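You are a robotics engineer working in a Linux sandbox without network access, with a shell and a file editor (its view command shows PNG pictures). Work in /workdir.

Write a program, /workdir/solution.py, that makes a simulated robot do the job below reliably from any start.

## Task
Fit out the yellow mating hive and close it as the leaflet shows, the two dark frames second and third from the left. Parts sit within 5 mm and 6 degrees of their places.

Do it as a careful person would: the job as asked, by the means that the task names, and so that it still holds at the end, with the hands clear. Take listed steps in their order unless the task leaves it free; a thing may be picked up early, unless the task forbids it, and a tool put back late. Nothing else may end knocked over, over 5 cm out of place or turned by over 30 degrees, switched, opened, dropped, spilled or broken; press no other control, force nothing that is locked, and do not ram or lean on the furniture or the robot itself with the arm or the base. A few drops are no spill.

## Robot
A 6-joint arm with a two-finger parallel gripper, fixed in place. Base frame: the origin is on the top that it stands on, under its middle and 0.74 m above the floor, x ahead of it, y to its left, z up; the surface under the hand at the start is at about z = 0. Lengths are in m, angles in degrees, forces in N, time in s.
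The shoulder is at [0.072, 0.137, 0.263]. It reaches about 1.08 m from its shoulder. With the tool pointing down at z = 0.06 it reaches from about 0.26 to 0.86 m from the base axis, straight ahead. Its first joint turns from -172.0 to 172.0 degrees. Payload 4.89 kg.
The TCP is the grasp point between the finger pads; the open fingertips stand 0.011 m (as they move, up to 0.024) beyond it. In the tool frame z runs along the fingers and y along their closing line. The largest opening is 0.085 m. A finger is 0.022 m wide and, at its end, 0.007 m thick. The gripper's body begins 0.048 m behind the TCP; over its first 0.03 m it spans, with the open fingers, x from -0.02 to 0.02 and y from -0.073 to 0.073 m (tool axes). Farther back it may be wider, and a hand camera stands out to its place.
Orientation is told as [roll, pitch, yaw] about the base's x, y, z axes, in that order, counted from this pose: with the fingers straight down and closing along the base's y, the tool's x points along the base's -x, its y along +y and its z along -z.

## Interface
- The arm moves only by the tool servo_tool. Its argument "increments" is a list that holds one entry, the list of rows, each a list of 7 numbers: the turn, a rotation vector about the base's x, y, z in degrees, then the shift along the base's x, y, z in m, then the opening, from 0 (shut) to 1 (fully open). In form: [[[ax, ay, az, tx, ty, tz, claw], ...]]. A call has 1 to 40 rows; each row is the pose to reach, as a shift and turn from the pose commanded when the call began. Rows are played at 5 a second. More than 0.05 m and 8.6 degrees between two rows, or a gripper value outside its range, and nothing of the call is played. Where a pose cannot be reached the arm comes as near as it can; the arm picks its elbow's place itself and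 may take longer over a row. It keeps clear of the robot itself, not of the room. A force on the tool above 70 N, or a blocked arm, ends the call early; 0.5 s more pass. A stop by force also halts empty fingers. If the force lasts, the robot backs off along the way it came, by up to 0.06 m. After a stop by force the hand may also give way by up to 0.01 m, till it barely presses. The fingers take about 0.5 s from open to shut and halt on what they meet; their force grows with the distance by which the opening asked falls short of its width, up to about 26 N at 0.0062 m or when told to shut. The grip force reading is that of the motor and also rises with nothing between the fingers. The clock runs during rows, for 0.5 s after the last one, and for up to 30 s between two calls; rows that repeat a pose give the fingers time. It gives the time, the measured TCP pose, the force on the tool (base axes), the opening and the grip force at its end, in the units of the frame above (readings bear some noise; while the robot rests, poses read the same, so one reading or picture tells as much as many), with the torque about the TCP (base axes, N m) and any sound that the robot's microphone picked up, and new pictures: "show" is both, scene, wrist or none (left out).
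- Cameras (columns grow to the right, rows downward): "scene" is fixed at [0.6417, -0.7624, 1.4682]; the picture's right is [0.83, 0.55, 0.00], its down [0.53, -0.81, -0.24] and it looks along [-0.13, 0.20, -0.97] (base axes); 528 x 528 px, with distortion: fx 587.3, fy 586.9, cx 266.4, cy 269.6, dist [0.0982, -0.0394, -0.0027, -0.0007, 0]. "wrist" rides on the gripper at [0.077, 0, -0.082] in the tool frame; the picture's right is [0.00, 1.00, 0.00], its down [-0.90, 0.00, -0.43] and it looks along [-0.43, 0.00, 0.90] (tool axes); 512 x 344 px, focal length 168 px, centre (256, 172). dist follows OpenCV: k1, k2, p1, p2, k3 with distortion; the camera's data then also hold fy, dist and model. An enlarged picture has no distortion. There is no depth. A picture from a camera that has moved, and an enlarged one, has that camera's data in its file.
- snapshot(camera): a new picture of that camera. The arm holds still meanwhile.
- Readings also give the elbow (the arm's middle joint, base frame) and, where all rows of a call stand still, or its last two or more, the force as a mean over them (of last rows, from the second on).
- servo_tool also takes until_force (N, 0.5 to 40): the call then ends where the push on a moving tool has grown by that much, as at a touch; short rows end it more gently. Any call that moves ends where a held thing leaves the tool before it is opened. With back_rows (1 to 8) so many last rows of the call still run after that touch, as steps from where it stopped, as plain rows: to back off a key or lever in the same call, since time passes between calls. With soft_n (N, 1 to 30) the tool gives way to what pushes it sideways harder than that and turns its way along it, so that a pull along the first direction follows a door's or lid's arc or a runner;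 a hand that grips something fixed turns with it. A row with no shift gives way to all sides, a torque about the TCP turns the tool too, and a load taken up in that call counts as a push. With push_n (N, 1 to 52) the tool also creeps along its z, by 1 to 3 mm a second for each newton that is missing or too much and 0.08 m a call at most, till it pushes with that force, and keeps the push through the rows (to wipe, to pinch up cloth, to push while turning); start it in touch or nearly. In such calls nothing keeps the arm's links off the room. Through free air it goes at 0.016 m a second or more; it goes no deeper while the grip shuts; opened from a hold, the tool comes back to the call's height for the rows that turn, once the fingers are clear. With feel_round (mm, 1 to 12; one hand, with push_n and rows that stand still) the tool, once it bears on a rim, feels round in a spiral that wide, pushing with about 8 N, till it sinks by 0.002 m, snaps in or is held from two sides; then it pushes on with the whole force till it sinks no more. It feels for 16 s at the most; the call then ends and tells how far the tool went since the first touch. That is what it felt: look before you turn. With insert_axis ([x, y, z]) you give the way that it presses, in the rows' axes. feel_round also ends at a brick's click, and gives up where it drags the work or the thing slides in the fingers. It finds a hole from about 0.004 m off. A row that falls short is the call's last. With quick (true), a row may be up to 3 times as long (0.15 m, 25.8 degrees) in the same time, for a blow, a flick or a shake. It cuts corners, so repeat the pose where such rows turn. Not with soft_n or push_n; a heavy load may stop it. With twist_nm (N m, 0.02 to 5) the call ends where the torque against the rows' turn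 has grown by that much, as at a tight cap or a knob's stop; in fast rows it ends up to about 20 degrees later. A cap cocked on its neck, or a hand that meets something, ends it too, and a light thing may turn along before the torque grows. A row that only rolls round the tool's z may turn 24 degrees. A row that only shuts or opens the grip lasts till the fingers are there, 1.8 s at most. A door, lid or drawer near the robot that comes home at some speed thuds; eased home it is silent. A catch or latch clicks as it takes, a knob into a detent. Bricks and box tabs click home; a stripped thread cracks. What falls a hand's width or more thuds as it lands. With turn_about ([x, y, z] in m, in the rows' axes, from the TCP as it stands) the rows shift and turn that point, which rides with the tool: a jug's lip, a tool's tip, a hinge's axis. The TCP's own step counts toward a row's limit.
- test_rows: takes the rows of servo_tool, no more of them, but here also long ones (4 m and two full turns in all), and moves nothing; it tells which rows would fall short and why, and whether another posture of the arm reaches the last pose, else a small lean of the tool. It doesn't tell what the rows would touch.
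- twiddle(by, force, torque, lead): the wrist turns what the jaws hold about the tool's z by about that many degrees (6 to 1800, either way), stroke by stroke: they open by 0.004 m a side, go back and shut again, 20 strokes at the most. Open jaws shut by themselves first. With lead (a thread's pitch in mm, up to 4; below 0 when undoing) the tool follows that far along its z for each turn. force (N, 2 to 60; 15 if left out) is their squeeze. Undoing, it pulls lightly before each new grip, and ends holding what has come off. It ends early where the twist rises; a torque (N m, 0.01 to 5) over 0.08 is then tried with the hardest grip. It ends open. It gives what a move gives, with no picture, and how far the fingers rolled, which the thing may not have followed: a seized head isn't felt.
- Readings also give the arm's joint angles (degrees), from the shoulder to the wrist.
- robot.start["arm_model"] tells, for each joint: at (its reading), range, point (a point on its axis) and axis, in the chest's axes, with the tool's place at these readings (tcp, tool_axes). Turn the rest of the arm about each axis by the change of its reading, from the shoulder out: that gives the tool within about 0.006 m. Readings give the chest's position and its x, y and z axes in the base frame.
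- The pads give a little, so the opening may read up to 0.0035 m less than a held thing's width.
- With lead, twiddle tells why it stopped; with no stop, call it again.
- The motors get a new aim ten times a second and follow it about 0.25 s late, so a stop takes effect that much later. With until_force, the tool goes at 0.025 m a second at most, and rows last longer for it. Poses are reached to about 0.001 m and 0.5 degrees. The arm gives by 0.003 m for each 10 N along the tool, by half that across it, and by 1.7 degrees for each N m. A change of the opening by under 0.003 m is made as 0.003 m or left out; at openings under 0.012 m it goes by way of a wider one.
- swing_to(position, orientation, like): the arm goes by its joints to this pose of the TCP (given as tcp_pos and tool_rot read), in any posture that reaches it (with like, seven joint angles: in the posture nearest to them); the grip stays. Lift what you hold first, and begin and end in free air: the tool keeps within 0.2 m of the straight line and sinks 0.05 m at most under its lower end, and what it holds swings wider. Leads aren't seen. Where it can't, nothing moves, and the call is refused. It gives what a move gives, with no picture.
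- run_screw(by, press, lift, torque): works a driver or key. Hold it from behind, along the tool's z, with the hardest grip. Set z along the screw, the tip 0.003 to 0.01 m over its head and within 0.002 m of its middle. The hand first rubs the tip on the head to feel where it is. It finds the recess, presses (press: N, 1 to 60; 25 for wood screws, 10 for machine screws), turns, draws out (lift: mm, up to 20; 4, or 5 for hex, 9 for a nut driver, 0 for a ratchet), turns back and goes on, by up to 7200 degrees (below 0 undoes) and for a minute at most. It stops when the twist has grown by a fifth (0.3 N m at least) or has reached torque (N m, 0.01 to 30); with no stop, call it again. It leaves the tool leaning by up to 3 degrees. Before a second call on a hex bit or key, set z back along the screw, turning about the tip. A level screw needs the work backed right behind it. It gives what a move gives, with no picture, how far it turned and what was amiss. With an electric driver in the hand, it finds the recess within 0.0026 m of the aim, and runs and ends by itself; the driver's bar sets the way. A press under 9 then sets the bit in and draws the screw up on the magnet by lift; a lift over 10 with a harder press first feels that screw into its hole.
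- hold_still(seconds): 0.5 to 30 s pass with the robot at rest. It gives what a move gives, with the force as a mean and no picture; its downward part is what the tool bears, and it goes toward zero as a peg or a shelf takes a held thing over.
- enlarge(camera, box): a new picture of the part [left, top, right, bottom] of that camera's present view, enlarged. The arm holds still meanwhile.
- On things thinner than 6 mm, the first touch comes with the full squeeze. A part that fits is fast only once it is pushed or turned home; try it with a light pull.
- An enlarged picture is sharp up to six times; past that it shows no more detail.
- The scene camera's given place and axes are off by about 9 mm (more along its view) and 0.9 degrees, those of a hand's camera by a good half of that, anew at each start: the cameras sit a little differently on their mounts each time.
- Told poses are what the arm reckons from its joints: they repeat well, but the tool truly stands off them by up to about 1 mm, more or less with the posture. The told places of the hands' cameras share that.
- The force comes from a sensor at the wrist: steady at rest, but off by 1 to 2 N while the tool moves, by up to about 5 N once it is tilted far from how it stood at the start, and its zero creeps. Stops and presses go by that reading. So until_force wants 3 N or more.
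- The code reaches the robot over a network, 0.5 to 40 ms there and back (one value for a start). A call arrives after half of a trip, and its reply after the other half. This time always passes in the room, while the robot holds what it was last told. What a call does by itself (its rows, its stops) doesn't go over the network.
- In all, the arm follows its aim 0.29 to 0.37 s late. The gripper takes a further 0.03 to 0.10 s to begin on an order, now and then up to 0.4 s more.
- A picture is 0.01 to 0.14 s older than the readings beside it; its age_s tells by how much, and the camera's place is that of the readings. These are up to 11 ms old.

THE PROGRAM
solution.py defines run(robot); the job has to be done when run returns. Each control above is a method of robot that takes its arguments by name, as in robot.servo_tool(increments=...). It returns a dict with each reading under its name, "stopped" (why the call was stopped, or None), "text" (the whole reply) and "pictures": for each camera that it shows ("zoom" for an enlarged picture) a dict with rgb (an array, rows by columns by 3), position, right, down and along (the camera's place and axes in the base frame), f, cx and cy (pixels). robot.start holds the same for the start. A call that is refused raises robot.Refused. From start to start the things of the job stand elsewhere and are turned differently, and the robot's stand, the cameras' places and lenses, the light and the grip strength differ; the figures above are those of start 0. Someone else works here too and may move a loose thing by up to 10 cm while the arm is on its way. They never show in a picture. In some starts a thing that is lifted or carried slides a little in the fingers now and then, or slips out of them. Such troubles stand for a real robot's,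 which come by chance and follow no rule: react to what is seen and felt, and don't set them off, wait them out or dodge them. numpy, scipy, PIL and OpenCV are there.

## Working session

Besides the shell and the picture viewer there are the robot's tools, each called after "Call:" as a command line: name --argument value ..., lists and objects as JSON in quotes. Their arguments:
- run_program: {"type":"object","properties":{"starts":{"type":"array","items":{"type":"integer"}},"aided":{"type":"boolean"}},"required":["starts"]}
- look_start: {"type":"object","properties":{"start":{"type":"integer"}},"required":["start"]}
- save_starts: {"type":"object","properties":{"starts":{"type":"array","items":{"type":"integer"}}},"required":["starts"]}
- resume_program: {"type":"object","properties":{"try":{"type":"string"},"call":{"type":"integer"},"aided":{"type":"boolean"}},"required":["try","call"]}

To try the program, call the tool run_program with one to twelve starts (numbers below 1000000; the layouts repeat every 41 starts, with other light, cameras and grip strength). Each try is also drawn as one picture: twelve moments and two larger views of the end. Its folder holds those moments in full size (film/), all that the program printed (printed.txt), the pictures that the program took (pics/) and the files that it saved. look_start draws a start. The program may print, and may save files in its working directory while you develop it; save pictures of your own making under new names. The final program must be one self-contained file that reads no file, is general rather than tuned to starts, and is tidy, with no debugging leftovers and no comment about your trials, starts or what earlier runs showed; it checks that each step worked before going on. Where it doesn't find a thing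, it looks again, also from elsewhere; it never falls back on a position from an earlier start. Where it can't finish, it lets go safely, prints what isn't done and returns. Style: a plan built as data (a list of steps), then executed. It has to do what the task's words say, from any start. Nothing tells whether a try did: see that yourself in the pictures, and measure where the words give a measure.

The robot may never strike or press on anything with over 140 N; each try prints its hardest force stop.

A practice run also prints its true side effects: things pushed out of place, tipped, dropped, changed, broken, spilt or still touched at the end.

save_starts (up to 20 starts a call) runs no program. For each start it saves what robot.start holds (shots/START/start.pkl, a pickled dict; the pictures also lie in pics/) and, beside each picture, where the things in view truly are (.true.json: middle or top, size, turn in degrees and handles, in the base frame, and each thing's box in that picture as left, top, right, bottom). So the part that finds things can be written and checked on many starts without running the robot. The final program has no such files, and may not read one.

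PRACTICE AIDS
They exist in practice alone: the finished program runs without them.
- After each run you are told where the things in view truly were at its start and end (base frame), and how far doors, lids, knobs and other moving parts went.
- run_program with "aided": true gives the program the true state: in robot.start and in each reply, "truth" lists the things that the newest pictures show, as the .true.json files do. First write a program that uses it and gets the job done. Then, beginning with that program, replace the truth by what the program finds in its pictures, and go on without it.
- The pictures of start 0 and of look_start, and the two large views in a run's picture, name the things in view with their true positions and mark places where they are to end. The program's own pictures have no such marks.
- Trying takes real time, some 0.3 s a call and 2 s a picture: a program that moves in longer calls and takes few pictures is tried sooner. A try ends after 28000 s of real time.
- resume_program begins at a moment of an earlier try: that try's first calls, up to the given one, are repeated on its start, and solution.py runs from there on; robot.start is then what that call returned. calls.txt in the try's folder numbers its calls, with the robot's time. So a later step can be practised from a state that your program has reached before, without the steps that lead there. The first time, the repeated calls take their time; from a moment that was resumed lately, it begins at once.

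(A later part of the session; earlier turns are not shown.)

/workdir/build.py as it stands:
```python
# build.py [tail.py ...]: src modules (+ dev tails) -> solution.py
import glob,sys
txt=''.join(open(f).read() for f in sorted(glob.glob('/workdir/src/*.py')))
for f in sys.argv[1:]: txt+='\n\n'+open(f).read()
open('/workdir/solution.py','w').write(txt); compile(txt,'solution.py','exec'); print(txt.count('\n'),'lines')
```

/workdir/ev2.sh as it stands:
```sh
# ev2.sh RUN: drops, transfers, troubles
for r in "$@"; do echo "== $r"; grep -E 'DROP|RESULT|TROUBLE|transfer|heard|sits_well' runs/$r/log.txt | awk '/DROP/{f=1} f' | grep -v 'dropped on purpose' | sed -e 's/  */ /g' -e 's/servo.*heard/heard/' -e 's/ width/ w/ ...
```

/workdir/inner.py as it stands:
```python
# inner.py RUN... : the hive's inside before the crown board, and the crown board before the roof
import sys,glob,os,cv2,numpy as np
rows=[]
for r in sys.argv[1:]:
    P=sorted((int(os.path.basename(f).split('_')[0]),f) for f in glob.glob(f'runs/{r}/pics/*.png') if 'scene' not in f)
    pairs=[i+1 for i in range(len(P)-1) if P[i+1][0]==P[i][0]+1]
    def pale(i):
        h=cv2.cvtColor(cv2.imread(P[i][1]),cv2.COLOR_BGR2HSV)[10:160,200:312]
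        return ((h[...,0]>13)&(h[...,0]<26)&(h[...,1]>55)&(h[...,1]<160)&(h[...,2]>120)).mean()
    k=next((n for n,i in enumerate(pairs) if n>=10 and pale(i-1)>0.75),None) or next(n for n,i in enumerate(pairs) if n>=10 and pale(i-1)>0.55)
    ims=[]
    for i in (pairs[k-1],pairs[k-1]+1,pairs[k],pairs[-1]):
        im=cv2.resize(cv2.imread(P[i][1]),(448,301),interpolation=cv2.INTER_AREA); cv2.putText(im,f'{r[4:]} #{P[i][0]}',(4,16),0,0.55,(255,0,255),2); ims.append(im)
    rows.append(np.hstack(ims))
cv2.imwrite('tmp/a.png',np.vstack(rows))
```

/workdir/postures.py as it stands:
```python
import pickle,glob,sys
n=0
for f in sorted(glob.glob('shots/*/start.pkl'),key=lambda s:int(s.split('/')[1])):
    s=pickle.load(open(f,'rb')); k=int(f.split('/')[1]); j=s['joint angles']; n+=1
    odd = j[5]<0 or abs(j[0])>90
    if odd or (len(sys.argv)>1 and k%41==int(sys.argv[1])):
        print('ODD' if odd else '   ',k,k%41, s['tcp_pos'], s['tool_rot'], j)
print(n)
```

View /workdir/runs/075_start36/film.png

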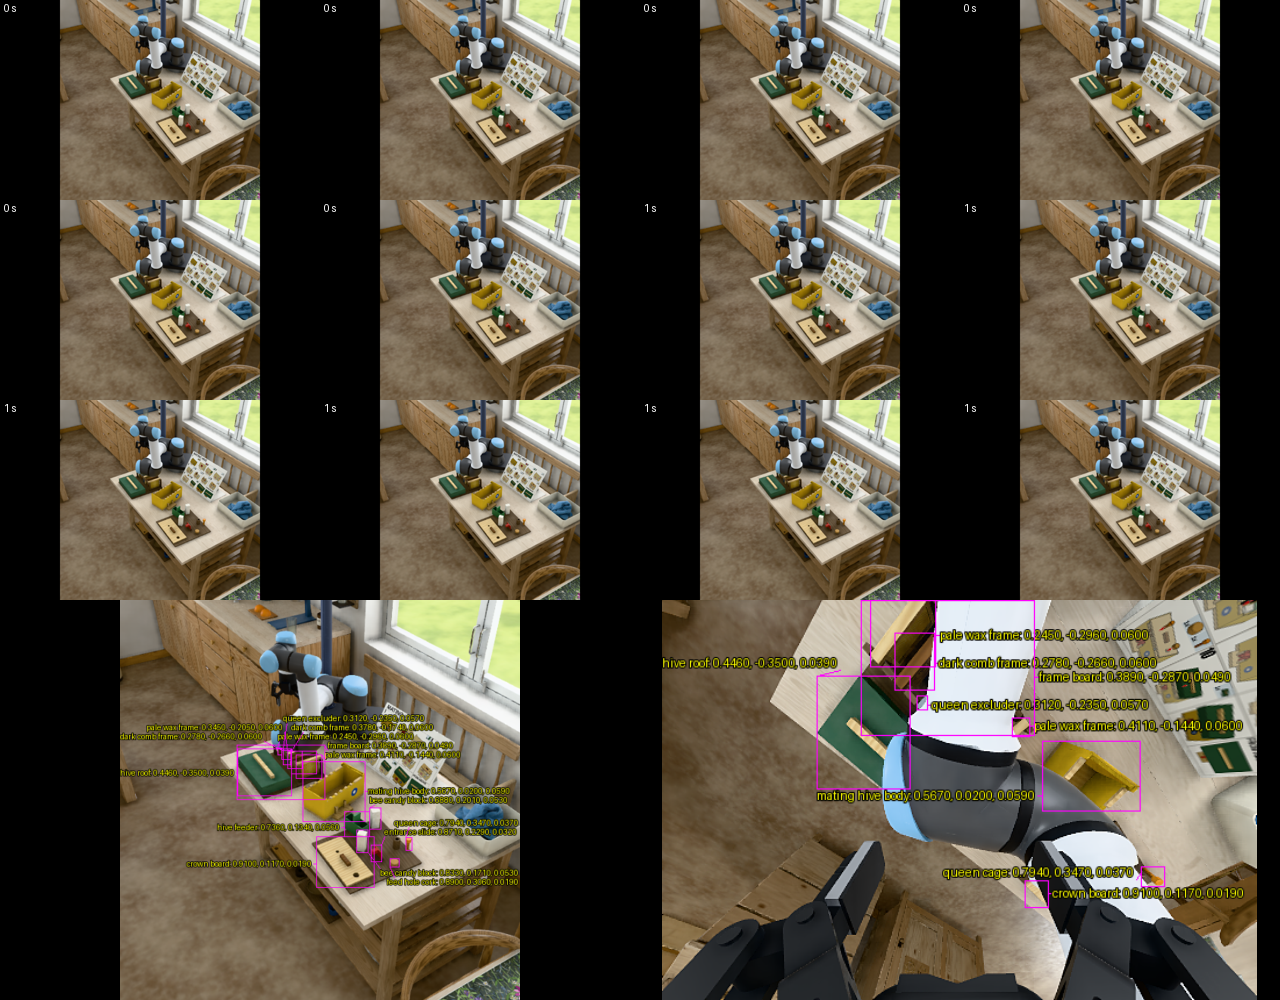

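```bash
cd /workdir && python postures.py 36; cat runs/052_start36/printed.txt runs/053_start36/printed.txt | cut -c1-250 | head -50
```

```text
ODD 1 1 [0.4881, 0.3758, 0.3799] [0.0, -0.1, 0.1] [27.7, 38.1, 0.0, 48.3, 266.5, -90.1, -152.4]
ODD 36 36 [0.4229, -0.2146, 0.3805] [0.1, 0.0, 0.1] [167.9, -93.4, 0.0, 82.3, -11.1, 90.1, 167.8]
    77 36 [0.5114, 0.4779, 0.3528] [0.0, 0.0, 0.1] [34.9, 21.6, 0.0, 77.6, 99.2, 90.0, 34.8]
    118 36 [0.499, 0.3766, 0.3367] [0.0, 0.0, 0.0] [27.2, 11.4, 0.0, 93.6, 104.9, 90.0, 27.3]
    159 36 [0.5849, 0.2756, 0.2795] [0.1, 0.0, 0.0] [14.6, 15.8, 0.0, 96.8, 112.6, 89.9, 14.6]
    200 36 [0.3087, 0.3074, 0.3362] [0.0, 0.0, 0.0] [31.2, -14.7, 0.0, 118.9, 104.2, 90.0, 31.2]
    241 36 [0.5115, 0.4779, 0.3533] [0.0, 0.0, 0.0] [34.9, 21.6, 0.0, 77.6, 99.2, 90.0, 34.8]
    282 36 [0.5906, 0.2637, 0.3255] [0.0, 0.0, 0.0] [13.4, 13.7, 0.0, 92.4, 106.0, 90.0, 13.4]
    323 36 [0.5117, 0.4779, 0.3531] [0.0, 0.0, 0.0] [34.9, 21.6, 0.0, 77.6, 99.2, 90.0, 34.9]
    364 36 [0.5116, 0.478, 0.3533] [0.0, 0.0, 0.0] [34.8, 21.6, 0.0, 77.6, 99.2, 90.0, 34.8]
    405 36 [0.5119, 0.4781, 0.3536] [0.0, -0.1, 0.0] [34.9, 21.6, 0.0, 77.5, 99.3, 90.0, 34.9]
    446 36 [0.5114, 0.4779, 0.3529] [0.0, 0.0, 0.0] [34.9, 21.6, 0.0, 77.6, 99.2, 90.0, 34.8]
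    487 36 [0.5113, 0.4778, 0.3533] [0.0, 0.0, 0.0] [34.9, 21.6, 0.0, 77.6, 99.2, 90.0, 34.8]
    528 36 [0.56, 0.2688, 0.3323] [0.0, 0.0, 0.0] [14.6, 10.1, 0.0, 95.8, 105.8, 90.0, 14.6]
    569 36 [0.5278, 0.3269, 0.3707] [0.1, -0.1, 0.2] [21.3, 9.3, 0.0, 91.0, 100.4, 89.9, 21.2]
    610 36 [0.3864, 0.3175, 0.3563] [0.1, 0.0, 0.1] [27.0, -6.4, 0.0, 109.2, 102.8, 89.9, 26.9]
    651 36 [0.5866, 0.2726, 0.2953] [0.0, 0.0, 0.0] [14.3, 15.0, 0.0, 95.4, 110.4, 90.0, 14.3]
    692 36 [0.5117, 0.4779, 0.3531] [0.0, 0.0, 0.0] [34.8, 21.7, 0.0, 77.6, 99.2, 90.0, 34.8]
    733 36 [0.5114, 0.4779, 0.3531] [0.0, 0.0, 0.0] [34.9, 21.7, 0.0, 77.6, 99.2, 90.0, 34.8]
    774 36 [0.5118, 0.4778, 0.3535] [0.0, 0.0, 0.0] [34.8, 21.6, 0.0, 77.6, 99.2, 90.0, 34.8]
    815 36 [0.5114, 0.478, 0.3528] [0.0, 0.1, 0.0] [34.9, 21.7, 0.0, 77.6, 99.2, 90.0, 34.9]
    856 36 [0.5116, 0.4779, 0.3527] [0.0, 0.0, 0.0] [34.9, 21.7, 0.0, 77.7, 99.3, 90.0, 34.9]
    1061 36 [0.4407, 0.4561, 0.3029] [0.1, -0.1, 0.2] [37.1, 14.7, 0.0, 94.5, 109.4, 90.0, 36.9]
    1102 36 [0.5117, 0.4784, 0.353] [0.1, -0.1, 0.0] [34.9, 21.6, 0.0, 77.6, 99.3, 90.0, 34.9]
188
go [-49. -12. 110.  98.  90. -49.] REFUSED it found no way there; nothing moved
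test [167.9 -93.4  82.3 -11.1  90.1 167.8] [90, np.float64(-93.4), np.float64(82.3), np.float64(-11.1), np.float64(90.1), np.float64(167.8)] would fall short: row 4, 5, 6, 7, 8, 9, 10, 11, 12, 13, 14, 15, 16, 17, 18, 19, 20 (row 4: the arm would meet
go [168. -81.  70. -11.  90. 152.] -> [167.8 -80.6  69.9 -10.8  90.3 151.7] None [-0.3, 0.0, -0.2] time: 1.2
go [168. -68.  57. -10.  90. 136.] -> [168.1 -67.9  57.5 -10.2  89.8 136. ] None [-0.1, 0.0, -0.3] time: 2.3
go [168. -55.  45. -10.  90. 120.] -> [168.  -55.1  45.1  -9.9  90.  120. ] None [0.2, -0.4, 0.4] time: 3.6
test [168.  -55.1  45.1  -9.9  90.  120. ] [90, np.float64(-55.1), np.float64(45.1), np.float64(-9.9), np.float64(90.0), np.float64(120.0)] would fall short: row 4, 5, 6, 7, 8, 9, 10, 11, 12, 13, 14, 15, 16, 17, 18, 19, 20 (row 4: the arm would meet 
go [168. -45.  37.  22. 107. 110.] -> [168.1 -44.9  36.6  21.5 106.6 110.1] None [-0.1, -0.5, 0.3] time: 5.1
go [168. -35.  28.  53. 123. 100.] -> [168.2 -34.9  28.2  53.3 123.3 100. ] None [0.3, 0.2, -0.1] time: 6.5
go [168. -25.  20.  85. 140.  90.] -> [168.2 -24.4  18.7  83.7 139.9  90.5] None [1.1, 1.0, -1.3] time: 8.0
test [168.2 -24.4  18.7  83.7 139.9  90.5] [90, np.float64(-24.4), np.float64(18.7), np.float64(83.7), np.float64(139.9), np.float64(90.5)] would fall short: row 4, 5, 6, 7, 8, 9, 10, 11, 12, 13, 14, 15, 16, 17, 18, 19, 20 (row 4: the arm would meet 
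go [168. -21.  20.  89. 140.  90.] -> [167.9 -20.9  19.2  87.9 140.   90.2] None [0.8, 1.5, -1.5] time: 8.9
go [168. -18.  20.  92. 140.  90.] -> [167.9 -17.4  19.5  91.8 139.9  90.2] None [0.4, 0.7, -1.2] time: 9.8
go [168. -14.  20.  96. 140.  90.] -> [168.  -13.8  19.6  95.5 140.   90.2] None [1.0, 1.0, -1.5] time: 10.7
test [168.  -13.8  19.6  95.5 140.   90.2] [90, np.float64(-13.8), np.float64(19.6), np.float64(95.5), np.float64(140.0), np.float64(90.2)] would fall short: row 4, 5, 6, 7, 8, 9, 10, 11, 12, 13, 14, 15, 16, 17, 18, 19, 20 (row 4: the arm would meet 
go [160. -10.  20. 100. 140.  90.] -> [157.3 -10.3  19.5  98.9 137.5  90.2] None [0.6, 1.0, -1.7] time: 11.7
go [155.  -8.  20. 100. 140.  90.] -> [156.   -7.9  20.8 100.8 141.1  89.9] None [1.3, 1.3, -1.9] time: 12.7
go [150.  -5.  20. 100. 140.  90.] REFUSED it found no way there; nothing moved
test [156.   -7.9  20.8 100.8 141.1  89.9] [90, np.float64(-7.9), np.float64(20.8), np.float64(100.8), np.float64(141.1), np.float64(89.9)] would fall short: row 1, 2, 3, 4, 5, 6, 7, 8, 9, 10, 11, 12, 13, 14, 15, 16, 17, 18, 19, 20 (row 1: the arm wo
go [168. -81.  70. -11.  90. 152.] -> [167.8 -80.6  69.8 -10.9  90.3 151.8] None
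go [168. -68.  57. -10.  90. 136.] -> [168.  -67.8  57.5 -10.3  89.9 136.3] None
go [168. -55.  45. -10.  90. 120.] -> [167.9 -55.   45.  -10.1  90.1 119.7] None
go [168. -45.  37.  22. 107. 110.] -> [168.2 -44.8  36.4  21.4 106.5 110.4] None
go [168. -35.  28.  53. 123. 100.] -> [168.  -34.6  27.7  52.7 123.2 100.1] None
go [168. -25.  20.  85. 140.  90.] -> [167.9 -24.4  18.6  83.7 140.   90.7] None
go [168. -21.  20.  89. 140.  90.] -> [168.1 -21.2  19.8  88.5 140.1  90.2] None
go [168. -18.  20.  92. 140.  90.] -> [168.1 -17.6  19.9  92.3 140.1  90.2] None
go [168. -14.  20.  96. 140.  90.] -> [168.  -14.1  20.   95.9 139.9  90.1] None
test [168, -5, 20, 105, 140, 90] 138 (array([152.,  -5.,  20., 105., 140.,  90.]), "the arm would meet the robot's body")
test [168, -5, 20, 105, 140, 90] 198 (array([173.,  -5.,  20., 105., 140.,  90.]), 'joint 1 at its end (1 is at the shoulder)')
test [168, 0, 20, 110, 140, 90] 138 (array([163.,   0.,  20., 110., 140.,  90.]), "the arm would meet the robot's body")
test [168, 0, 20, 110, 140, 90] 198 (array([172.,   0.,  20., 110., 140.,  90.]), 'joint 1 at its end (1 is at the shoulder)')
test [168, 5, 20, 115, 140, 90] 138 (array([168.,   3.,  20., 113., 140.,  90.]), "the arm would meet the robot's body")
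test [168, 5, 20, 115, 140, 90] 198 (array([168.,   3.,  20., 113., 140.,  90.]), "the arm would meet the robot's body")
test [168, 15, 20, 125, 140, 90] 138 (array([168.,   3.,  20., 113., 140.,  90.]), "the arm would meet the robot's body")
test [168, 15, 20, 125, 140, 90] 198 (array([168.,   3.,  20., 113., 140.,  90.]), "the arm would meet the robot's body")
test [168, 30, 20, 140, 140, 90] 138 (array([168.,   4.,  20., 114., 140.,  90.]), "the arm would meet the robot's body")
test [168, 30, 20, 140, 140, 90] 198 (array([168.,   4.,  20., 114., 140.,  90.]), "the arm would meet the robot's body")
go [120 -14  20  96 140  90] REFUSED it found no way there; nothing moved
go [120   0  20 110 140  90] REFUSED it found no way there; nothing moved
go [ 90 -14  20  96 140  90] REFUSED it found no way there; nothing moved
go [ 90   0  20 110 140  90] REFUSED it found no way there; nothing moved
go [ 40 -14  20  96 140  90] REFUSED it found no way there; nothing moved
go [ 40   0  20 110 140  90] REFUSED it found no way there; nothing moved
go [  0 -14  20  96 140  90] REFUSED it found no way there; nothing moved
go [  0   0  20 110 140  90] REFUSED it found no way there; nothing moved
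go [-60 -14  20  96 140  90] REFUSED it found no way there; nothing moved
go [-60   0  20 110 140  90] REFUSED it found no way there; nothing moved
go [-160  -14   20   96  140   90] REFUSED it found no way there; nothing moved
go [-160    0   20  110  140   90] REFUSED it found no way there; nothing moved
```

```bash
cd /workdir && python build.py exp/log.py exp/topple.py
```

```text
2285 lines
```

Call:
run_program --starts '[3,14,25]' --aided true

```text
start 3: the program ran to its end; ended at 849 s after 274 calls; force stops 0; side effects: none; picture: runs/076_start3/film.png
truly, at the start (base frame, m): mating hive body middle [0.514, -0.021, 0.059], turned 48.0 degrees; pale wax frame middle [0.227, -0.327, 0.06], turned 45.0 degrees; dark comb frame middle [0.353, -0.199, 0.06], turned 45.0 degrees; dark comb frame middle [0.259, -0.295, 0.06], turned 45.0 degrees; pale wax frame middle [0.322, -0.231, 0.06], turned 45.0 degrees; pale wax frame middle [0.385, -0.167, 0.06], turned 45.0 degrees; bee candy block middle [0.665, 0.219, 0.053], turned -159.0 degrees; bee candy block middle [0.79, 0.132, 0.053], turned -122.0 degrees; entrance slide middle [0.714, 0.275, 0.013], turned 87.0 degrees; hive feeder middle [0.712, 0.077, 0.056], turned 155.0 degrees; queen excluder middle [0.29, -0.263, 0.057], turned 45.0 degrees; crown board middle [0.879, 0.076, 0.019], turned 45.0 degrees; queen cage middle [0.799, 0.234, 0.037], turned -180.0 degrees; feed hole cork middle [0.747, 0.396, 0.011], turned 171.0 degrees; hive roof middle [0.426, -0.388, 0.039], turned -144.0 degrees; mating hive leaflet middle [0.299, 0.295, 0.133], turned 44.0 degrees
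truly, at the end (base frame, m): mating hive body middle [0.459, 0.004, 0.059], turned 50.0 degrees; pale wax frame middle [0.227, -0.327, 0.06], turned 45.0 degrees; dark comb frame middle [0.401, -0.033, 0.068], turned 50.0 degrees; dark comb frame middle [0.258, -0.296, 0.06], turned 45.0 degrees; pale wax frame middle [0.25, -0.019, 0.007], turned 89.0 degrees; pale wax frame middle [0.385, -0.167, 0.06], turned 45.0 degrees; bee candy block middle [0.665, 0.219, 0.053], turned -159.0 degrees; bee candy block middle [0.79, 0.132, 0.053], turned -122.0 degrees; entrance slide middle [0.714, 0.275, 0.013], turned 87.0 degrees; hive feeder middle [0.712, 0.077, 0.056], turned 155.0 degrees; queen excluder middle [0.481, 0.059, 0.065], turned 50.0 degrees; crown board middle [0.879, 0.076, 0.019], turned 45.0 degrees; queen cage middle [0.799, 0.234, 0.037], turned -180.0 degrees; feed hole cork middle [0.747, 0.396, 0.011], turned 171.0 degrees; hive roof middle [0.426, -0.388, 0.039], turned -144.0 degrees
excluder True ok
dark frame True ok
Trying again: no way was found to take the pale frame.
Trying again: no way was found to take the pale frame.
Trying again: no way was found to take the pale frame.
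pale frame True FAILED no way was found to take the pale frame
ALL DONE
calls 274 pics 91 robot s 849 real s 1363

start 14: the program ran to its end; ended at 853 s after 269 calls; force stops 0; side effects: none; picture: runs/076_start14/film.png
truly, at the start (base frame, m): mating hive body middle [0.565, 0.021, 0.059], turned -119.0 degrees; pale wax frame middle [0.265, -0.287, 0.06], turned 44.0 degrees; dark comb frame middle [0.396, -0.163, 0.06], turned 44.0 degrees; dark comb frame middle [0.298, -0.256, 0.06], turned 44.0 degrees; pale wax frame middle [0.363, -0.194, 0.06], turned 44.0 degrees; pale wax frame middle [0.428, -0.132, 0.06], turned 44.0 degrees; bee candy block middle [0.731, 0.238, 0.053], turned 45.0 degrees; bee candy block middle [0.827, 0.151, 0.053], turned -136.0 degrees; entrance slide middle [0.818, 0.32, 0.014], turned 140.0 degrees; hive feeder middle [0.707, 0.163, 0.056], turned 45.0 degrees; queen excluder middle [0.33, -0.225, 0.057], turned 44.0 degrees; crown board middle [0.914, 0.111, 0.019], turned 45.0 degrees; queen cage middle [0.798, 0.238, 0.037], turned -23.0 degrees; feed hole cork middle [0.61, 0.282, 0.011], turned -1.0 degrees; hive roof middle [0.458, -0.361, 0.039], turned 44.0 degrees; mating hive leaflet middle [0.325, 0.274, 0.133], turned 36.0 degrees
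truly, at the end (base frame, m): mating hive body middle [0.566, 0.021, 0.059], turned -118.0 degrees; pale wax frame middle [0.265, -0.287, 0.06], turned 44.0 degrees; dark comb frame middle [0.613, 0.071, 0.068], turned -119.0 degrees; dark comb frame middle [0.297, -0.256, 0.06], turned 44.0 degrees; pale wax frame middle [0.628, 0.097, 0.068], turned -119.0 degrees; pale wax frame middle [0.427, -0.132, 0.06], turned 43.0 degrees; bee candy block middle [0.731, 0.238, 0.053], turned 45.0 degrees; bee candy block middle [0.827, 0.151, 0.053], turned -136.0 degrees; entrance slide middle [0.818, 0.32, 0.014], turned 140.0 degrees; hive feeder middle [0.707, 0.163, 0.056], turned 45.0 degrees; queen excluder middle [0.555, -0.036, 0.065], turned 61.0 degrees; crown board middle [0.914, 0.111, 0.019], turned 45.0 degrees; queen cage middle [0.798, 0.238, 0.037], turned -23.0 degrees; feed hole cork middle [0.61, 0.282, 0.011], turned -1.0 degrees; hive roof middle [0.458, -0.362, 0.039], turned 44.0 degrees
excluder True ok
dark frame True ok
pale frame True ok
ALL DONE
calls 269 pics 80 robot s 853 real s 1472

start 25: the program ran to its end; ended at 801 s after 253 calls; force stops 0; side effects: none; picture: runs/076_start25/film.png
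truly, at the start (base frame, m): mating hive body middle [0.564, 0.024, 0.059], turned -74.0 degrees; pale wax frame middle [0.253, -0.286, 0.06], turned 48.0 degrees; dark comb frame middle [0.374, -0.153, 0.06], turned 48.0 degrees; dark comb frame middle [0.283, -0.253, 0.06], turned 48.0 degrees; pale wax frame middle [0.343, -0.186, 0.06], turned 48.0 degrees; pale wax frame middle [0.404, -0.12, 0.06], turned 48.0 degrees; bee candy block middle [0.716, 0.248, 0.053], turned 113.0 degrees; bee candy block middle [0.824, 0.146, 0.053], turned -47.0 degrees; entrance slide middle [0.858, 0.207, 0.024], turned -131.0 degrees; hive feeder middle [0.729, 0.145, 0.056], turned -127.0 degrees; queen excluder middle [0.313, -0.22, 0.057], turned 48.0 degrees; crown board middle [0.914, 0.111, 0.019], turned 45.0 degrees; queen cage middle [0.761, 0.273, 0.037], turned 83.0 degrees; feed hole cork middle [0.921, 0.382, 0.011], turned 137.0 degrees; hive roof middle [0.458, -0.321, 0.039], turned 48.0 degrees; mating hive leaflet middle [0.335, 0.287, 0.133], turned 52.0 degrees
truly, at the end (base frame, m): mating hive body middle [0.564, 0.026, 0.059], turned -74.0 degrees; pale wax frame middle [0.253, -0.286, 0.06], turned 48.0 degrees; dark comb frame middle [0.564, 0.094, 0.068], turned 106.0 degrees; dark comb frame middle [0.283, -0.253, 0.06], turned 48.0 degrees; pale wax frame middle [0.555, 0.123, 0.068], turned -74.0 degrees; pale wax frame middle [0.404, -0.12, 0.06], turned 48.0 degrees; bee candy block middle [0.722, 0.251, 0.053], turned 102.0 degrees; bee candy block middle [0.824, 0.146, 0.053], turned -47.0 degrees; entrance slide middle [0.858, 0.207, 0.024], turned -131.0 degrees; hive feeder middle [0.729, 0.145, 0.056], turned -127.0 degrees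; queen excluder middle [0.598, -0.023, 0.065], turned 106.0 degrees; crown board middle [0.914, 0.111, 0.019], turned 45.0 degrees; queen cage middle [0.761, 0.273, 0.037], turned 83.0 degrees; feed hole cork middle [0.921, 0.382, 0.011], turned 137.0 degrees; hive roof middle [0.458, -0.321, 0.039], turned 48.0 degrees
excluder True ok
staging failed the dark frame did not come up
dark frame True ok
pale frame True ok
ALL DONE
calls 253 pics 76 robot s 801 real s 1417
```

```bash
cd /workdir && cp tmp/solution_073.py solution.py && for r in runs/076_*; do echo "== $r"; grep -E 'STAGE|transfer|drag|TROUBLE|RESULT|heard' $r/log.txt | sed -e 's/  */ /g' -e 's/servo.*heard/heard/' | cut -c1-170; done
```

```text
== runs/076_start14
 58 165 342 STAGE 45 1 [653 -115 7]
 73 202 404 drag_way excluder ('[678 -123 29]', '[50 0]') 0s
 73 202 404 transfer none 5s
 73 202 404 drag_way excluder ('[678 -123 29]', '[50 0]') 0s
 78 242 441 dragged to [713 -123 4]
 82 248 455 transfer excluder to None REST cost 7.4 lean 15,66 width 12.0 open 26.0 rise 110 drop 6 grip [-24.2 -67.9 88.0] 4s
 104 313 540 transfer excluder to hive final cost 1.7 lean 0,0 width 12.0 open 20.0 rise 110 drop 0 grip [-0.0 0.0 107.8] 0s
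 119 354 586 RESULT excluder True ok calls 61 244s
 124 363 604 STAGE 1008 1 [635 -184 9]
 140 413 663 drag_way dark frame ('[642 -179 37]', '[80 0]') 0s
 140 413 663 transfer none 6s
 140 413 663 drag_way dark frame ('[642 -179 37]', '[80 0]') 0s
 144 437 689 dragged to [707 -179 7]
 148 443 707 transfer dark frame to None REST cost 4.4 lean 0,54 width 12.0 open 26.0 rise 110 drop 0 grip [-22.8 63.0 82.0] 9s
 171 530 828 transfer dark frame to hive final cost 9.5 lean 0,0 width 16.0 open 30.0 rise 110 drop 0 grip [-0.0 0.0 108.2] 7s
 185 572 889 RESULT dark frame True ok calls 61 285s
 190 582 901 STAGE 47 1 [431 -8 9]
 206 626 1016 drag_way pale frame ('[425 3 34]', '[-69 40]') 1s
 206 626 1016 transfer none 63s
 206 626 1017 drag_way pale frame ('[425 3 34]', '[-69 40]') 1s
 211 678 1071 dragged to [369 36 7]
 215 684 1161 transfer pale frame to None REST cost 4.5 lean 1,54 width 12.0 open 26.0 rise 110 drop 0 grip [-22.8 63.0 82.0] 59s
 236 768 1311 transfer pale frame to hive final cost 6.5 lean 12,12 width 16.0 open 40.0 rise 110 drop 4 grip [0.0 -3.9 106.3] 2s
 250 810 1399 RESULT pale frame True ok calls 60 498s
== runs/076_start25
 60 166 344 STAGE 436 1 [602 241 14]
 79 218 408 drag_way excluder ('[615 253 33]', '[60 104]') 1s
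 79 218 408 transfer none 5s
 79 218 408 drag_way excluder ('[615 253 33]', '[60 104]') 1s
 83 243 438 dragged to [668 343 7]
 87 250 461 transfer excluder to None REST cost 5.6 lean 3,53 width 12.0 open 20.0 rise 110 drop 0 grip [-24.8 -63.0 88.0] 4s
 111 327 553 transfer excluder to hive final cost 4.5 lean 0,0 width 12.0 open 36.0 rise 110 drop 0 grip [-0.0 0.0 112.8] 1s
 125 364 596 RESULT excluder True ok calls 65 252s
 129 372 604 STAGE 60 1 [412 35 9]
 134 384 616 TROUBLE the dark frame did not come up
 140 396 630 transfer dark frame to hive final cost 1.1 lean 0,0 width 16.0 open 30.0 rise 110 drop 0 grip [-0.0 0.0 101.7] 0s
 155 436 679 RESULT dark frame True ok calls 26 75s
 159 443 686 STAGE 47 1 [470 -64 16]
 174 482 804 drag_way pale frame ('[462 -66 39]', '[-24 6]') 2s
 174 482 804 transfer none 66s
 174 482 805 drag_way pale frame ('[462 -66 39]', '[-24 6]') 2s
 178 526 850 dragged to [452 -63 11]
 182 533 910 drag_way pale frame ('[458 -53 39]', '[-80 139]') 2s
 182 533 910 transfer none 49s
 182 533 912 drag_way pale frame ('[458 -53 39]', '[-80 139]') 2s
 188 588 975 dragged to [385 73 13]
 197 619 1085 transfer pale frame to None REST cost 6.0 lean 14,55 width 12.0 open 26.0 rise 110 drop 2 grip [-22.3 -59.2 82.0] 54s
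 220 712 1247 transfer pale frame to hive final cost 5.9 lean 0,0 width 16.0 open 40.0 rise 110 drop 4 grip [-0.0 0.0 104.7] 3s
 234 755 1332 RESULT pale frame True ok calls 75 646s
== runs/076_start3
 71 195 363 STAGE 7 1 [629 147 15]
 86 234 418 drag_way excluder ('[617 159 37]', '[-139 80]') 1s
 86 234 418 transfer none 6s
 86 234 418 drag_way excluder ('[617 159 37]', '[-139 80]') 1s
 91 262 457 dragged to [492 231 12]
 95 268 472 transfer excluder to None REST cost 5.2 lean 13,55 width 12.0 open 36.0 rise 110 drop 0 grip [-24.2 -58.1 88.0] 6s
 117 333 559 transfer excluder to hive final cost 10.0 lean 0,0 width 12.0 open 26.0 rise 110 drop 0 grip [-0.0 0.0 114.3] 6s
 134 385 625 RESULT excluder True ok calls 63 262s
 139 394 635 STAGE 26 1 [324 83 9]
 156 440 695 drag_way dark frame ('[332 101 36]', '[31 116]') 0s
 156 440 695 transfer none 6s
 156 440 695 drag_way dark frame ('[332 101 36]', '[31 116]') 0s
 160 466 727 dragged to [359 194 7]
 164 472 742 transfer dark frame to None REST cost 9.4 lean 14,66 width 12.0 open 26.0 rise 110 drop 12 grip [-22.3 -59.2 82.0] 5s
 186 543 841 transfer dark frame to hive final cost 2.5 lean 0,0 width 16.0 open 30.0 rise 110 drop 0 grip [-0.0 0.0 101.7] 0s
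 201 582 893 RESULT dark frame True ok calls 62 258s
 206 591 903 STAGE 53 1 [248 -13 9]
 221 628 969 drag_way pale frame None 3s
 221 628 970 transfer none 23s
 221 628 974 drag_way pale frame None 3s
 221 628 974 TROUBLE no way was found to take the pale frame
 233 676 1046 drag_way pale frame None 3s
 233 676 1047 transfer none 25s
 233 676 1050 drag_way pale frame None 3s
 233 676 1050 TROUBLE no way was found to take the pale frame
 246 730 1148 drag_way pale frame None 3s
 246 730 1149 transfer none 31s
 246 730 1153 drag_way pale frame None 4s
 246 730 1153 TROUBLE no way was found to take the pale frame
 256 779 1243 drag_way pale frame None 3s
 256 779 1244 transfer none 26s
 256 779 1248 drag_way pale frame None 3s
 256 779 1248 TROUBLE no way was found to take the pale frame
 256 779 1248 RESULT pale frame True FAILED no way was found to take the pale frame calls 50 345s
```

```bash
cd /workdir && python build.py && cmp solution.py tmp/solution_073.py && cmp solution.py runs/074_start36293/solution.py && echo same
```

```text
2149 lines
same
```

Call:
run_program --starts '[41001,42034,43066,44097,45128,46162]' --aided false

```text
start 41001: the program ran to its end; ended at 1031 s after 388 calls; force stops 0; side effects: none; picture: runs/077_start41001/film.png
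truly, at the start (base frame, m): mating hive body middle [0.592, -0.002, 0.059], turned -82.0 degrees; pale wax frame middle [0.251, -0.289, 0.06], turned 47.0 degrees; dark comb frame middle [0.374, -0.158, 0.06], turned 47.0 degrees; dark comb frame middle [0.282, -0.256, 0.06], turned 47.0 degrees; pale wax frame middle [0.343, -0.191, 0.06], turned 47.0 degrees; pale wax frame middle [0.405, -0.126, 0.06], turned 47.0 degrees; bee candy block middle [0.814, 0.178, 0.053], turned 145.0 degrees; bee candy block middle [0.784, 0.087, 0.053], turned -168.0 degrees; entrance slide middle [0.864, 0.203, 0.017], turned -115.0 degrees; hive feeder middle [0.735, 0.163, 0.056], turned 47.0 degrees; queen excluder middle [0.312, -0.224, 0.057], turned 47.0 degrees; crown board middle [0.943, 0.118, 0.019], turned 47.0 degrees; queen cage middle [0.803, 0.329, 0.037], turned 139.0 degrees; feed hole cork middle [0.661, 0.255, 0.011], turned -138.0 degrees; hive roof middle [0.413, -0.393, 0.039], turned -143.0 degrees; mating hive leaflet middle [0.295, 0.257, 0.133], turned 49.0 degrees
truly, at the end (base frame, m): mating hive body middle [0.593, -0.004, 0.059], turned -82.0 degrees; entrance slide middle [0.529, 0.022, 0.039], turned -82.0 degrees; hive roof middle [0.611, -0.003, 0.131], turned -82.0 degrees
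The hive is fitted out and closed.

start 42034: the program ran to its end; ended at 981 s after 394 calls; force stops 0; side effects: none; picture: runs/077_start42034/film.png
truly, at the start (base frame, m): mating hive body middle [0.565, -0.143, 0.059], turned 105.0 degrees; pale wax frame middle [0.174, -0.363, 0.06], turned 48.0 degrees; dark comb frame middle [0.295, -0.23, 0.06], turned 48.0 degrees; dark comb frame middle [0.204, -0.33, 0.06], turned 48.0 degrees; pale wax frame middle [0.265, -0.263, 0.06], turned 48.0 degrees; pale wax frame middle [0.325, -0.196, 0.06], turned 48.0 degrees; bee candy block middle [0.693, 0.033, 0.053], turned -32.0 degrees; bee candy block middle [0.721, 0.097, 0.053], turned 3.0 degrees; entrance slide middle [0.812, 0.128, 0.014], turned 48.0 degrees; hive feeder middle [0.598, 0.107, 0.056], turned -174.0 degrees; queen excluder middle [0.234, -0.296, 0.057], turned 48.0 degrees; crown board middle [0.844, 0.04, 0.019], turned 45.0 degrees; queen cage middle [0.654, 0.155, 0.037], turned -69.0 degrees; feed hole cork middle [0.865, 0.301, 0.011], turned 37.0 degrees; hive roof middle [0.379, -0.398, 0.039], turned 48.0 degrees; blue t-shirt middle [0.535, 0.569, 0.035], its own corners (two of the hem, then the upper outer ends) [[0.582, 0.586, 0.006], [0.546, 0.548, 0.006], [0.472, 0.486, 0.005], [0.539, 0.64, 0.005]], the middle of its top edge [0.5, 0.542, 0.048], 20% lying open
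truly, at the end (base frame, m): mating hive body middle [0.565, -0.143, 0.059], turned 105.0 degrees; entrance slide middle [0.631, -0.161, 0.038], turned 105.0 degrees; hive roof middle [0.547, -0.146, 0.131], turned 105.0 degrees
The hive is fitted out and closed.

start 43066: the program ran to its end; ended at 1034 s after 383 calls; force stops 0; side effects: none; picture: runs/077_start43066/film.png
truly, at the start (base frame, m): mating hive body middle [0.529, 0.1, 0.059], turned -136.0 degrees; pale wax frame middle [0.247, -0.214, 0.06], turned 47.0 degrees; dark comb frame middle [0.371, -0.083, 0.06], turned 47.0 degrees; dark comb frame middle [0.278, -0.181, 0.06], turned 47.0 degrees; pale wax frame middle [0.34, -0.116, 0.06], turned 47.0 degrees; pale wax frame middle [0.402, -0.051, 0.06], turned 47.0 degrees; bee candy block middle [0.847, 0.338, 0.053], turned -166.0 degrees; bee candy block middle [0.792, 0.174, 0.053], turned -132.0 degrees; entrance slide middle [0.818, 0.222, 0.014], turned -40.0 degrees; hive feeder middle [0.69, 0.267, 0.056], turned 39.0 degrees; queen excluder middle [0.309, -0.149, 0.057], turned 47.0 degrees; crown board middle [0.922, 0.177, 0.019], turned 46.0 degrees; queen cage middle [0.79, 0.354, 0.039], turned 46.0 degrees; feed hole cork middle [0.765, 0.432, 0.011], turned 136.0 degrees; hive roof middle [0.451, -0.253, 0.039], turned 47.0 degrees; mating hive leaflet middle [0.297, 0.359, 0.133], turned 42.0 degrees
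truly, at the end (base frame, m): mating hive body middle [0.529, 0.098, 0.059], turned -136.0 degrees; hive roof middle [0.543, 0.084, 0.131], turned 43.0 degrees
Trying again: the arm was stopped on its way (stopped in row 6: the held thing left the tool; the commanded pose is now the measured one).
The hive is fitted out and closed.

start 44097: the program ran to its end; ended at 1658 s after 555 calls; force stops 0; side effects: none; picture: runs/077_start44097/film.png
truly, at the start (base frame, m): mating hive body middle [0.605, -0.125, 0.059], turned -11.0 degrees; pale wax frame middle [0.221, -0.329, 0.06], turned 44.0 degrees; dark comb frame middle [0.35, -0.204, 0.06], turned 44.0 degrees; dark comb frame middle [0.253, -0.298, 0.06], turned 44.0 degrees; pale wax frame middle [0.318, -0.235, 0.06], turned 44.0 degrees; pale wax frame middle [0.382, -0.173, 0.06], turned 44.0 degrees; bee candy block middle [0.731, 0.287, 0.053], turned 49.0 degrees; bee candy block middle [0.748, 0.186, 0.053], turned 133.0 degrees; entrance slide middle [0.836, 0.194, 0.032], turned 42.0 degrees; hive feeder middle [0.673, 0.144, 0.056], turned 42.0 degrees; queen excluder middle [0.286, -0.267, 0.057], turned 44.0 degrees; crown board middle [0.877, 0.083, 0.019], turned 42.0 degrees; queen cage middle [0.752, 0.11, 0.037], turned -55.0 degrees; feed hole cork middle [0.801, 0.38, 0.013], turned 102.0 degrees; hive roof middle [0.382, -0.444, 0.038], turned 37.0 degrees; blue t-shirt middle [0.553, 0.587, 0.037], its own corners (two of the hem, then the upper outer ends) [[0.595, 0.607, 0.005], [0.559, 0.565, 0.005], [0.496, 0.504, 0.005], [0.548, 0.656, 0.005]], the middle of its top edge [0.53, 0.567, 0.061], 19% lying open
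truly, at the end (base frame, m): mating hive body middle [0.607, -0.126, 0.059], turned -11.0 degrees; entrance slide middle [0.562, -0.178, 0.038], turned -11.0 degrees; hive roof middle [0.611, -0.108, 0.131], turned 169.0 degrees
Trying again: the cork is not where it was.
Trying again: the hand met something on its way to the cork.
Trying again: the roof slipped out.
Trying again: the hive was not found.
Trying again: the hive was not found.
Trying again: the hive was not found.
Stopped: the hive was not found. Not done: put the roof on; see that the roof lies flat.

start 45128: the program ran to its end; ended at 931 s after 366 calls; force stops 0; side effects: none; picture: runs/077_start45128/film.png
truly, at the start (base frame, m): mating hive body middle [0.655, -0.033, 0.059], turned 103.0 degrees; pale wax frame middle [0.286, -0.266, 0.06], turned 45.0 degrees; dark comb frame middle [0.414, -0.14, 0.06], turned 45.0 degrees; dark comb frame middle [0.318, -0.234, 0.06], turned 45.0 degrees; pale wax frame middle [0.382, -0.171, 0.06], turned 45.0 degrees; pale wax frame middle [0.447, -0.108, 0.06], turned 45.0 degrees; bee candy block middle [0.829, 0.084, 0.053], turned -54.0 degrees; bee candy block middle [0.822, 0.202, 0.053], turned 14.0 degrees; entrance slide middle [0.888, 0.301, 0.014], turned -17.0 degrees; hive feeder middle [0.742, 0.198, 0.056], turned 45.0 degrees; queen excluder middle [0.35, -0.203, 0.057], turned 45.0 degrees; crown board middle [1.015, 0.197, 0.019], turned 50.0 degrees; queen cage middle [0.781, 0.126, 0.037], turned -25.0 degrees; feed hole cork middle [0.798, 0.425, 0.011], turned 70.0 degrees; hive roof middle [0.499, -0.296, 0.039], turned -131.0 degrees; mating hive leaflet middle [0.308, 0.284, 0.133],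 turned 47.0 degrees
truly, at the end (base frame, m): mating hive body middle [0.655, -0.035, 0.059], turned 103.0 degrees; hive roof middle [0.638, -0.04, 0.131], turned -77.0 degrees
The hive is fitted out and closed.

start 46162: the program ran to its end; ended at 918 s after 361 calls; force stops 0; side effects: none; picture: runs/077_start46162/film.png
truly, at the start (base frame, m): mating hive body middle [0.686, -0.027, 0.059], turned 145.0 degrees; pale wax frame middle [0.298, -0.27, 0.06], turned 50.0 degrees; dark comb frame middle [0.414, -0.132, 0.06], turned 50.0 degrees; dark comb frame middle [0.327, -0.235, 0.06], turned 50.0 degrees; pale wax frame middle [0.385, -0.167, 0.06], turned 50.0 degrees; pale wax frame middle [0.444, -0.098, 0.06], turned 50.0 degrees; bee candy block middle [0.859, 0.051, 0.053], turned 134.0 degrees; bee candy block middle [0.835, 0.199, 0.053], turned -127.0 degrees; entrance slide middle [0.896, 0.282, 0.025], turned 3.0 degrees; hive feeder middle [0.743, 0.201, 0.056], turned 44.0 degrees; queen excluder middle [0.356, -0.201, 0.057], turned 50.0 degrees; crown board middle [0.975, 0.163, 0.019], turned 55.0 degrees; queen cage middle [0.804, 0.343, 0.037], turned 72.0 degrees; feed hole cork middle [0.849, 0.391, 0.019], turned 103.0 degrees; hive roof middle [0.504, -0.297, 0.039], turned 50.0 degrees; mating hive leaflet middle [0.326, 0.279, 0.133], turned 49.0 degrees
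truly, at the end (base frame, m): mating hive body middle [0.684, -0.026, 0.059], turned 145.0 degrees; entrance slide middle [0.747, 0.003, 0.038], turned 145.0 degrees; hive roof middle [0.674, -0.042, 0.131], turned 145.0 degrees
The hive is fitted out and closed.
```

```bash
cd /workdir && cmp solution.py tmp/solution_073.py && echo same; python inner.py 077_start41001 077_start42034 077_start43066 077_start44097 077_start45128 077_start46162; ls runs/077_start44097/pics | grep png | tail -75 | tr '\n' ' '
```

```text
same
430_zoom.png 436_wrist.png 437_zoom.png 442_wrist.png 443_zoom.png 449_wrist.png 450_zoom.png 454_zoom.png 456_zoom.png 459_zoom.png 461_zoom.png 463_zoom.png 465_zoom.png 467_zoom.png 470_zoom.png 472_zoom.png 474_zoom.png 477_zoom.png 479_zoom.png 481_wrist.png 483_wrist.png 485_wrist.png 487_zoom.png 490_zoom.png 492_zoom.png 494_zoom.png 496_zoom.png 498_zoom.png 500_zoom.png 502_zoom.png 505_zoom.png 507_zoom.png 509_zoom.png 511_zoom.png 513_zoom.png 516_zoom.png 518_zoom.png 520_zoom.png 522_wrist.png 525_zoom.png 527_zoom.png 529_zoom.png 531_zoom.png 533_zoom.png 535_zoom.png 537_zoom.png 540_zoom.png 542_zoom.png 544_zoom.png 546_zoom.png 548_zoom.png 551_zoom.png 553_zoom.png 555_zoom.png 557_wrist.png 559_zoom.png 561_zoom.png 564_zoom.png 566_zoom.png 568_zoom.png 570_zoom.png 572_zoom.png 574_zoom.png 576_zoom.png 578_zoom.png 580_zoom.png 583_zoom.png 586_zoom.png 588_zoom.png 590_zoom.png 592_wrist.png 594_zoom.png 596_zoom.png 606_zoom.png 609_zoom.png 
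```

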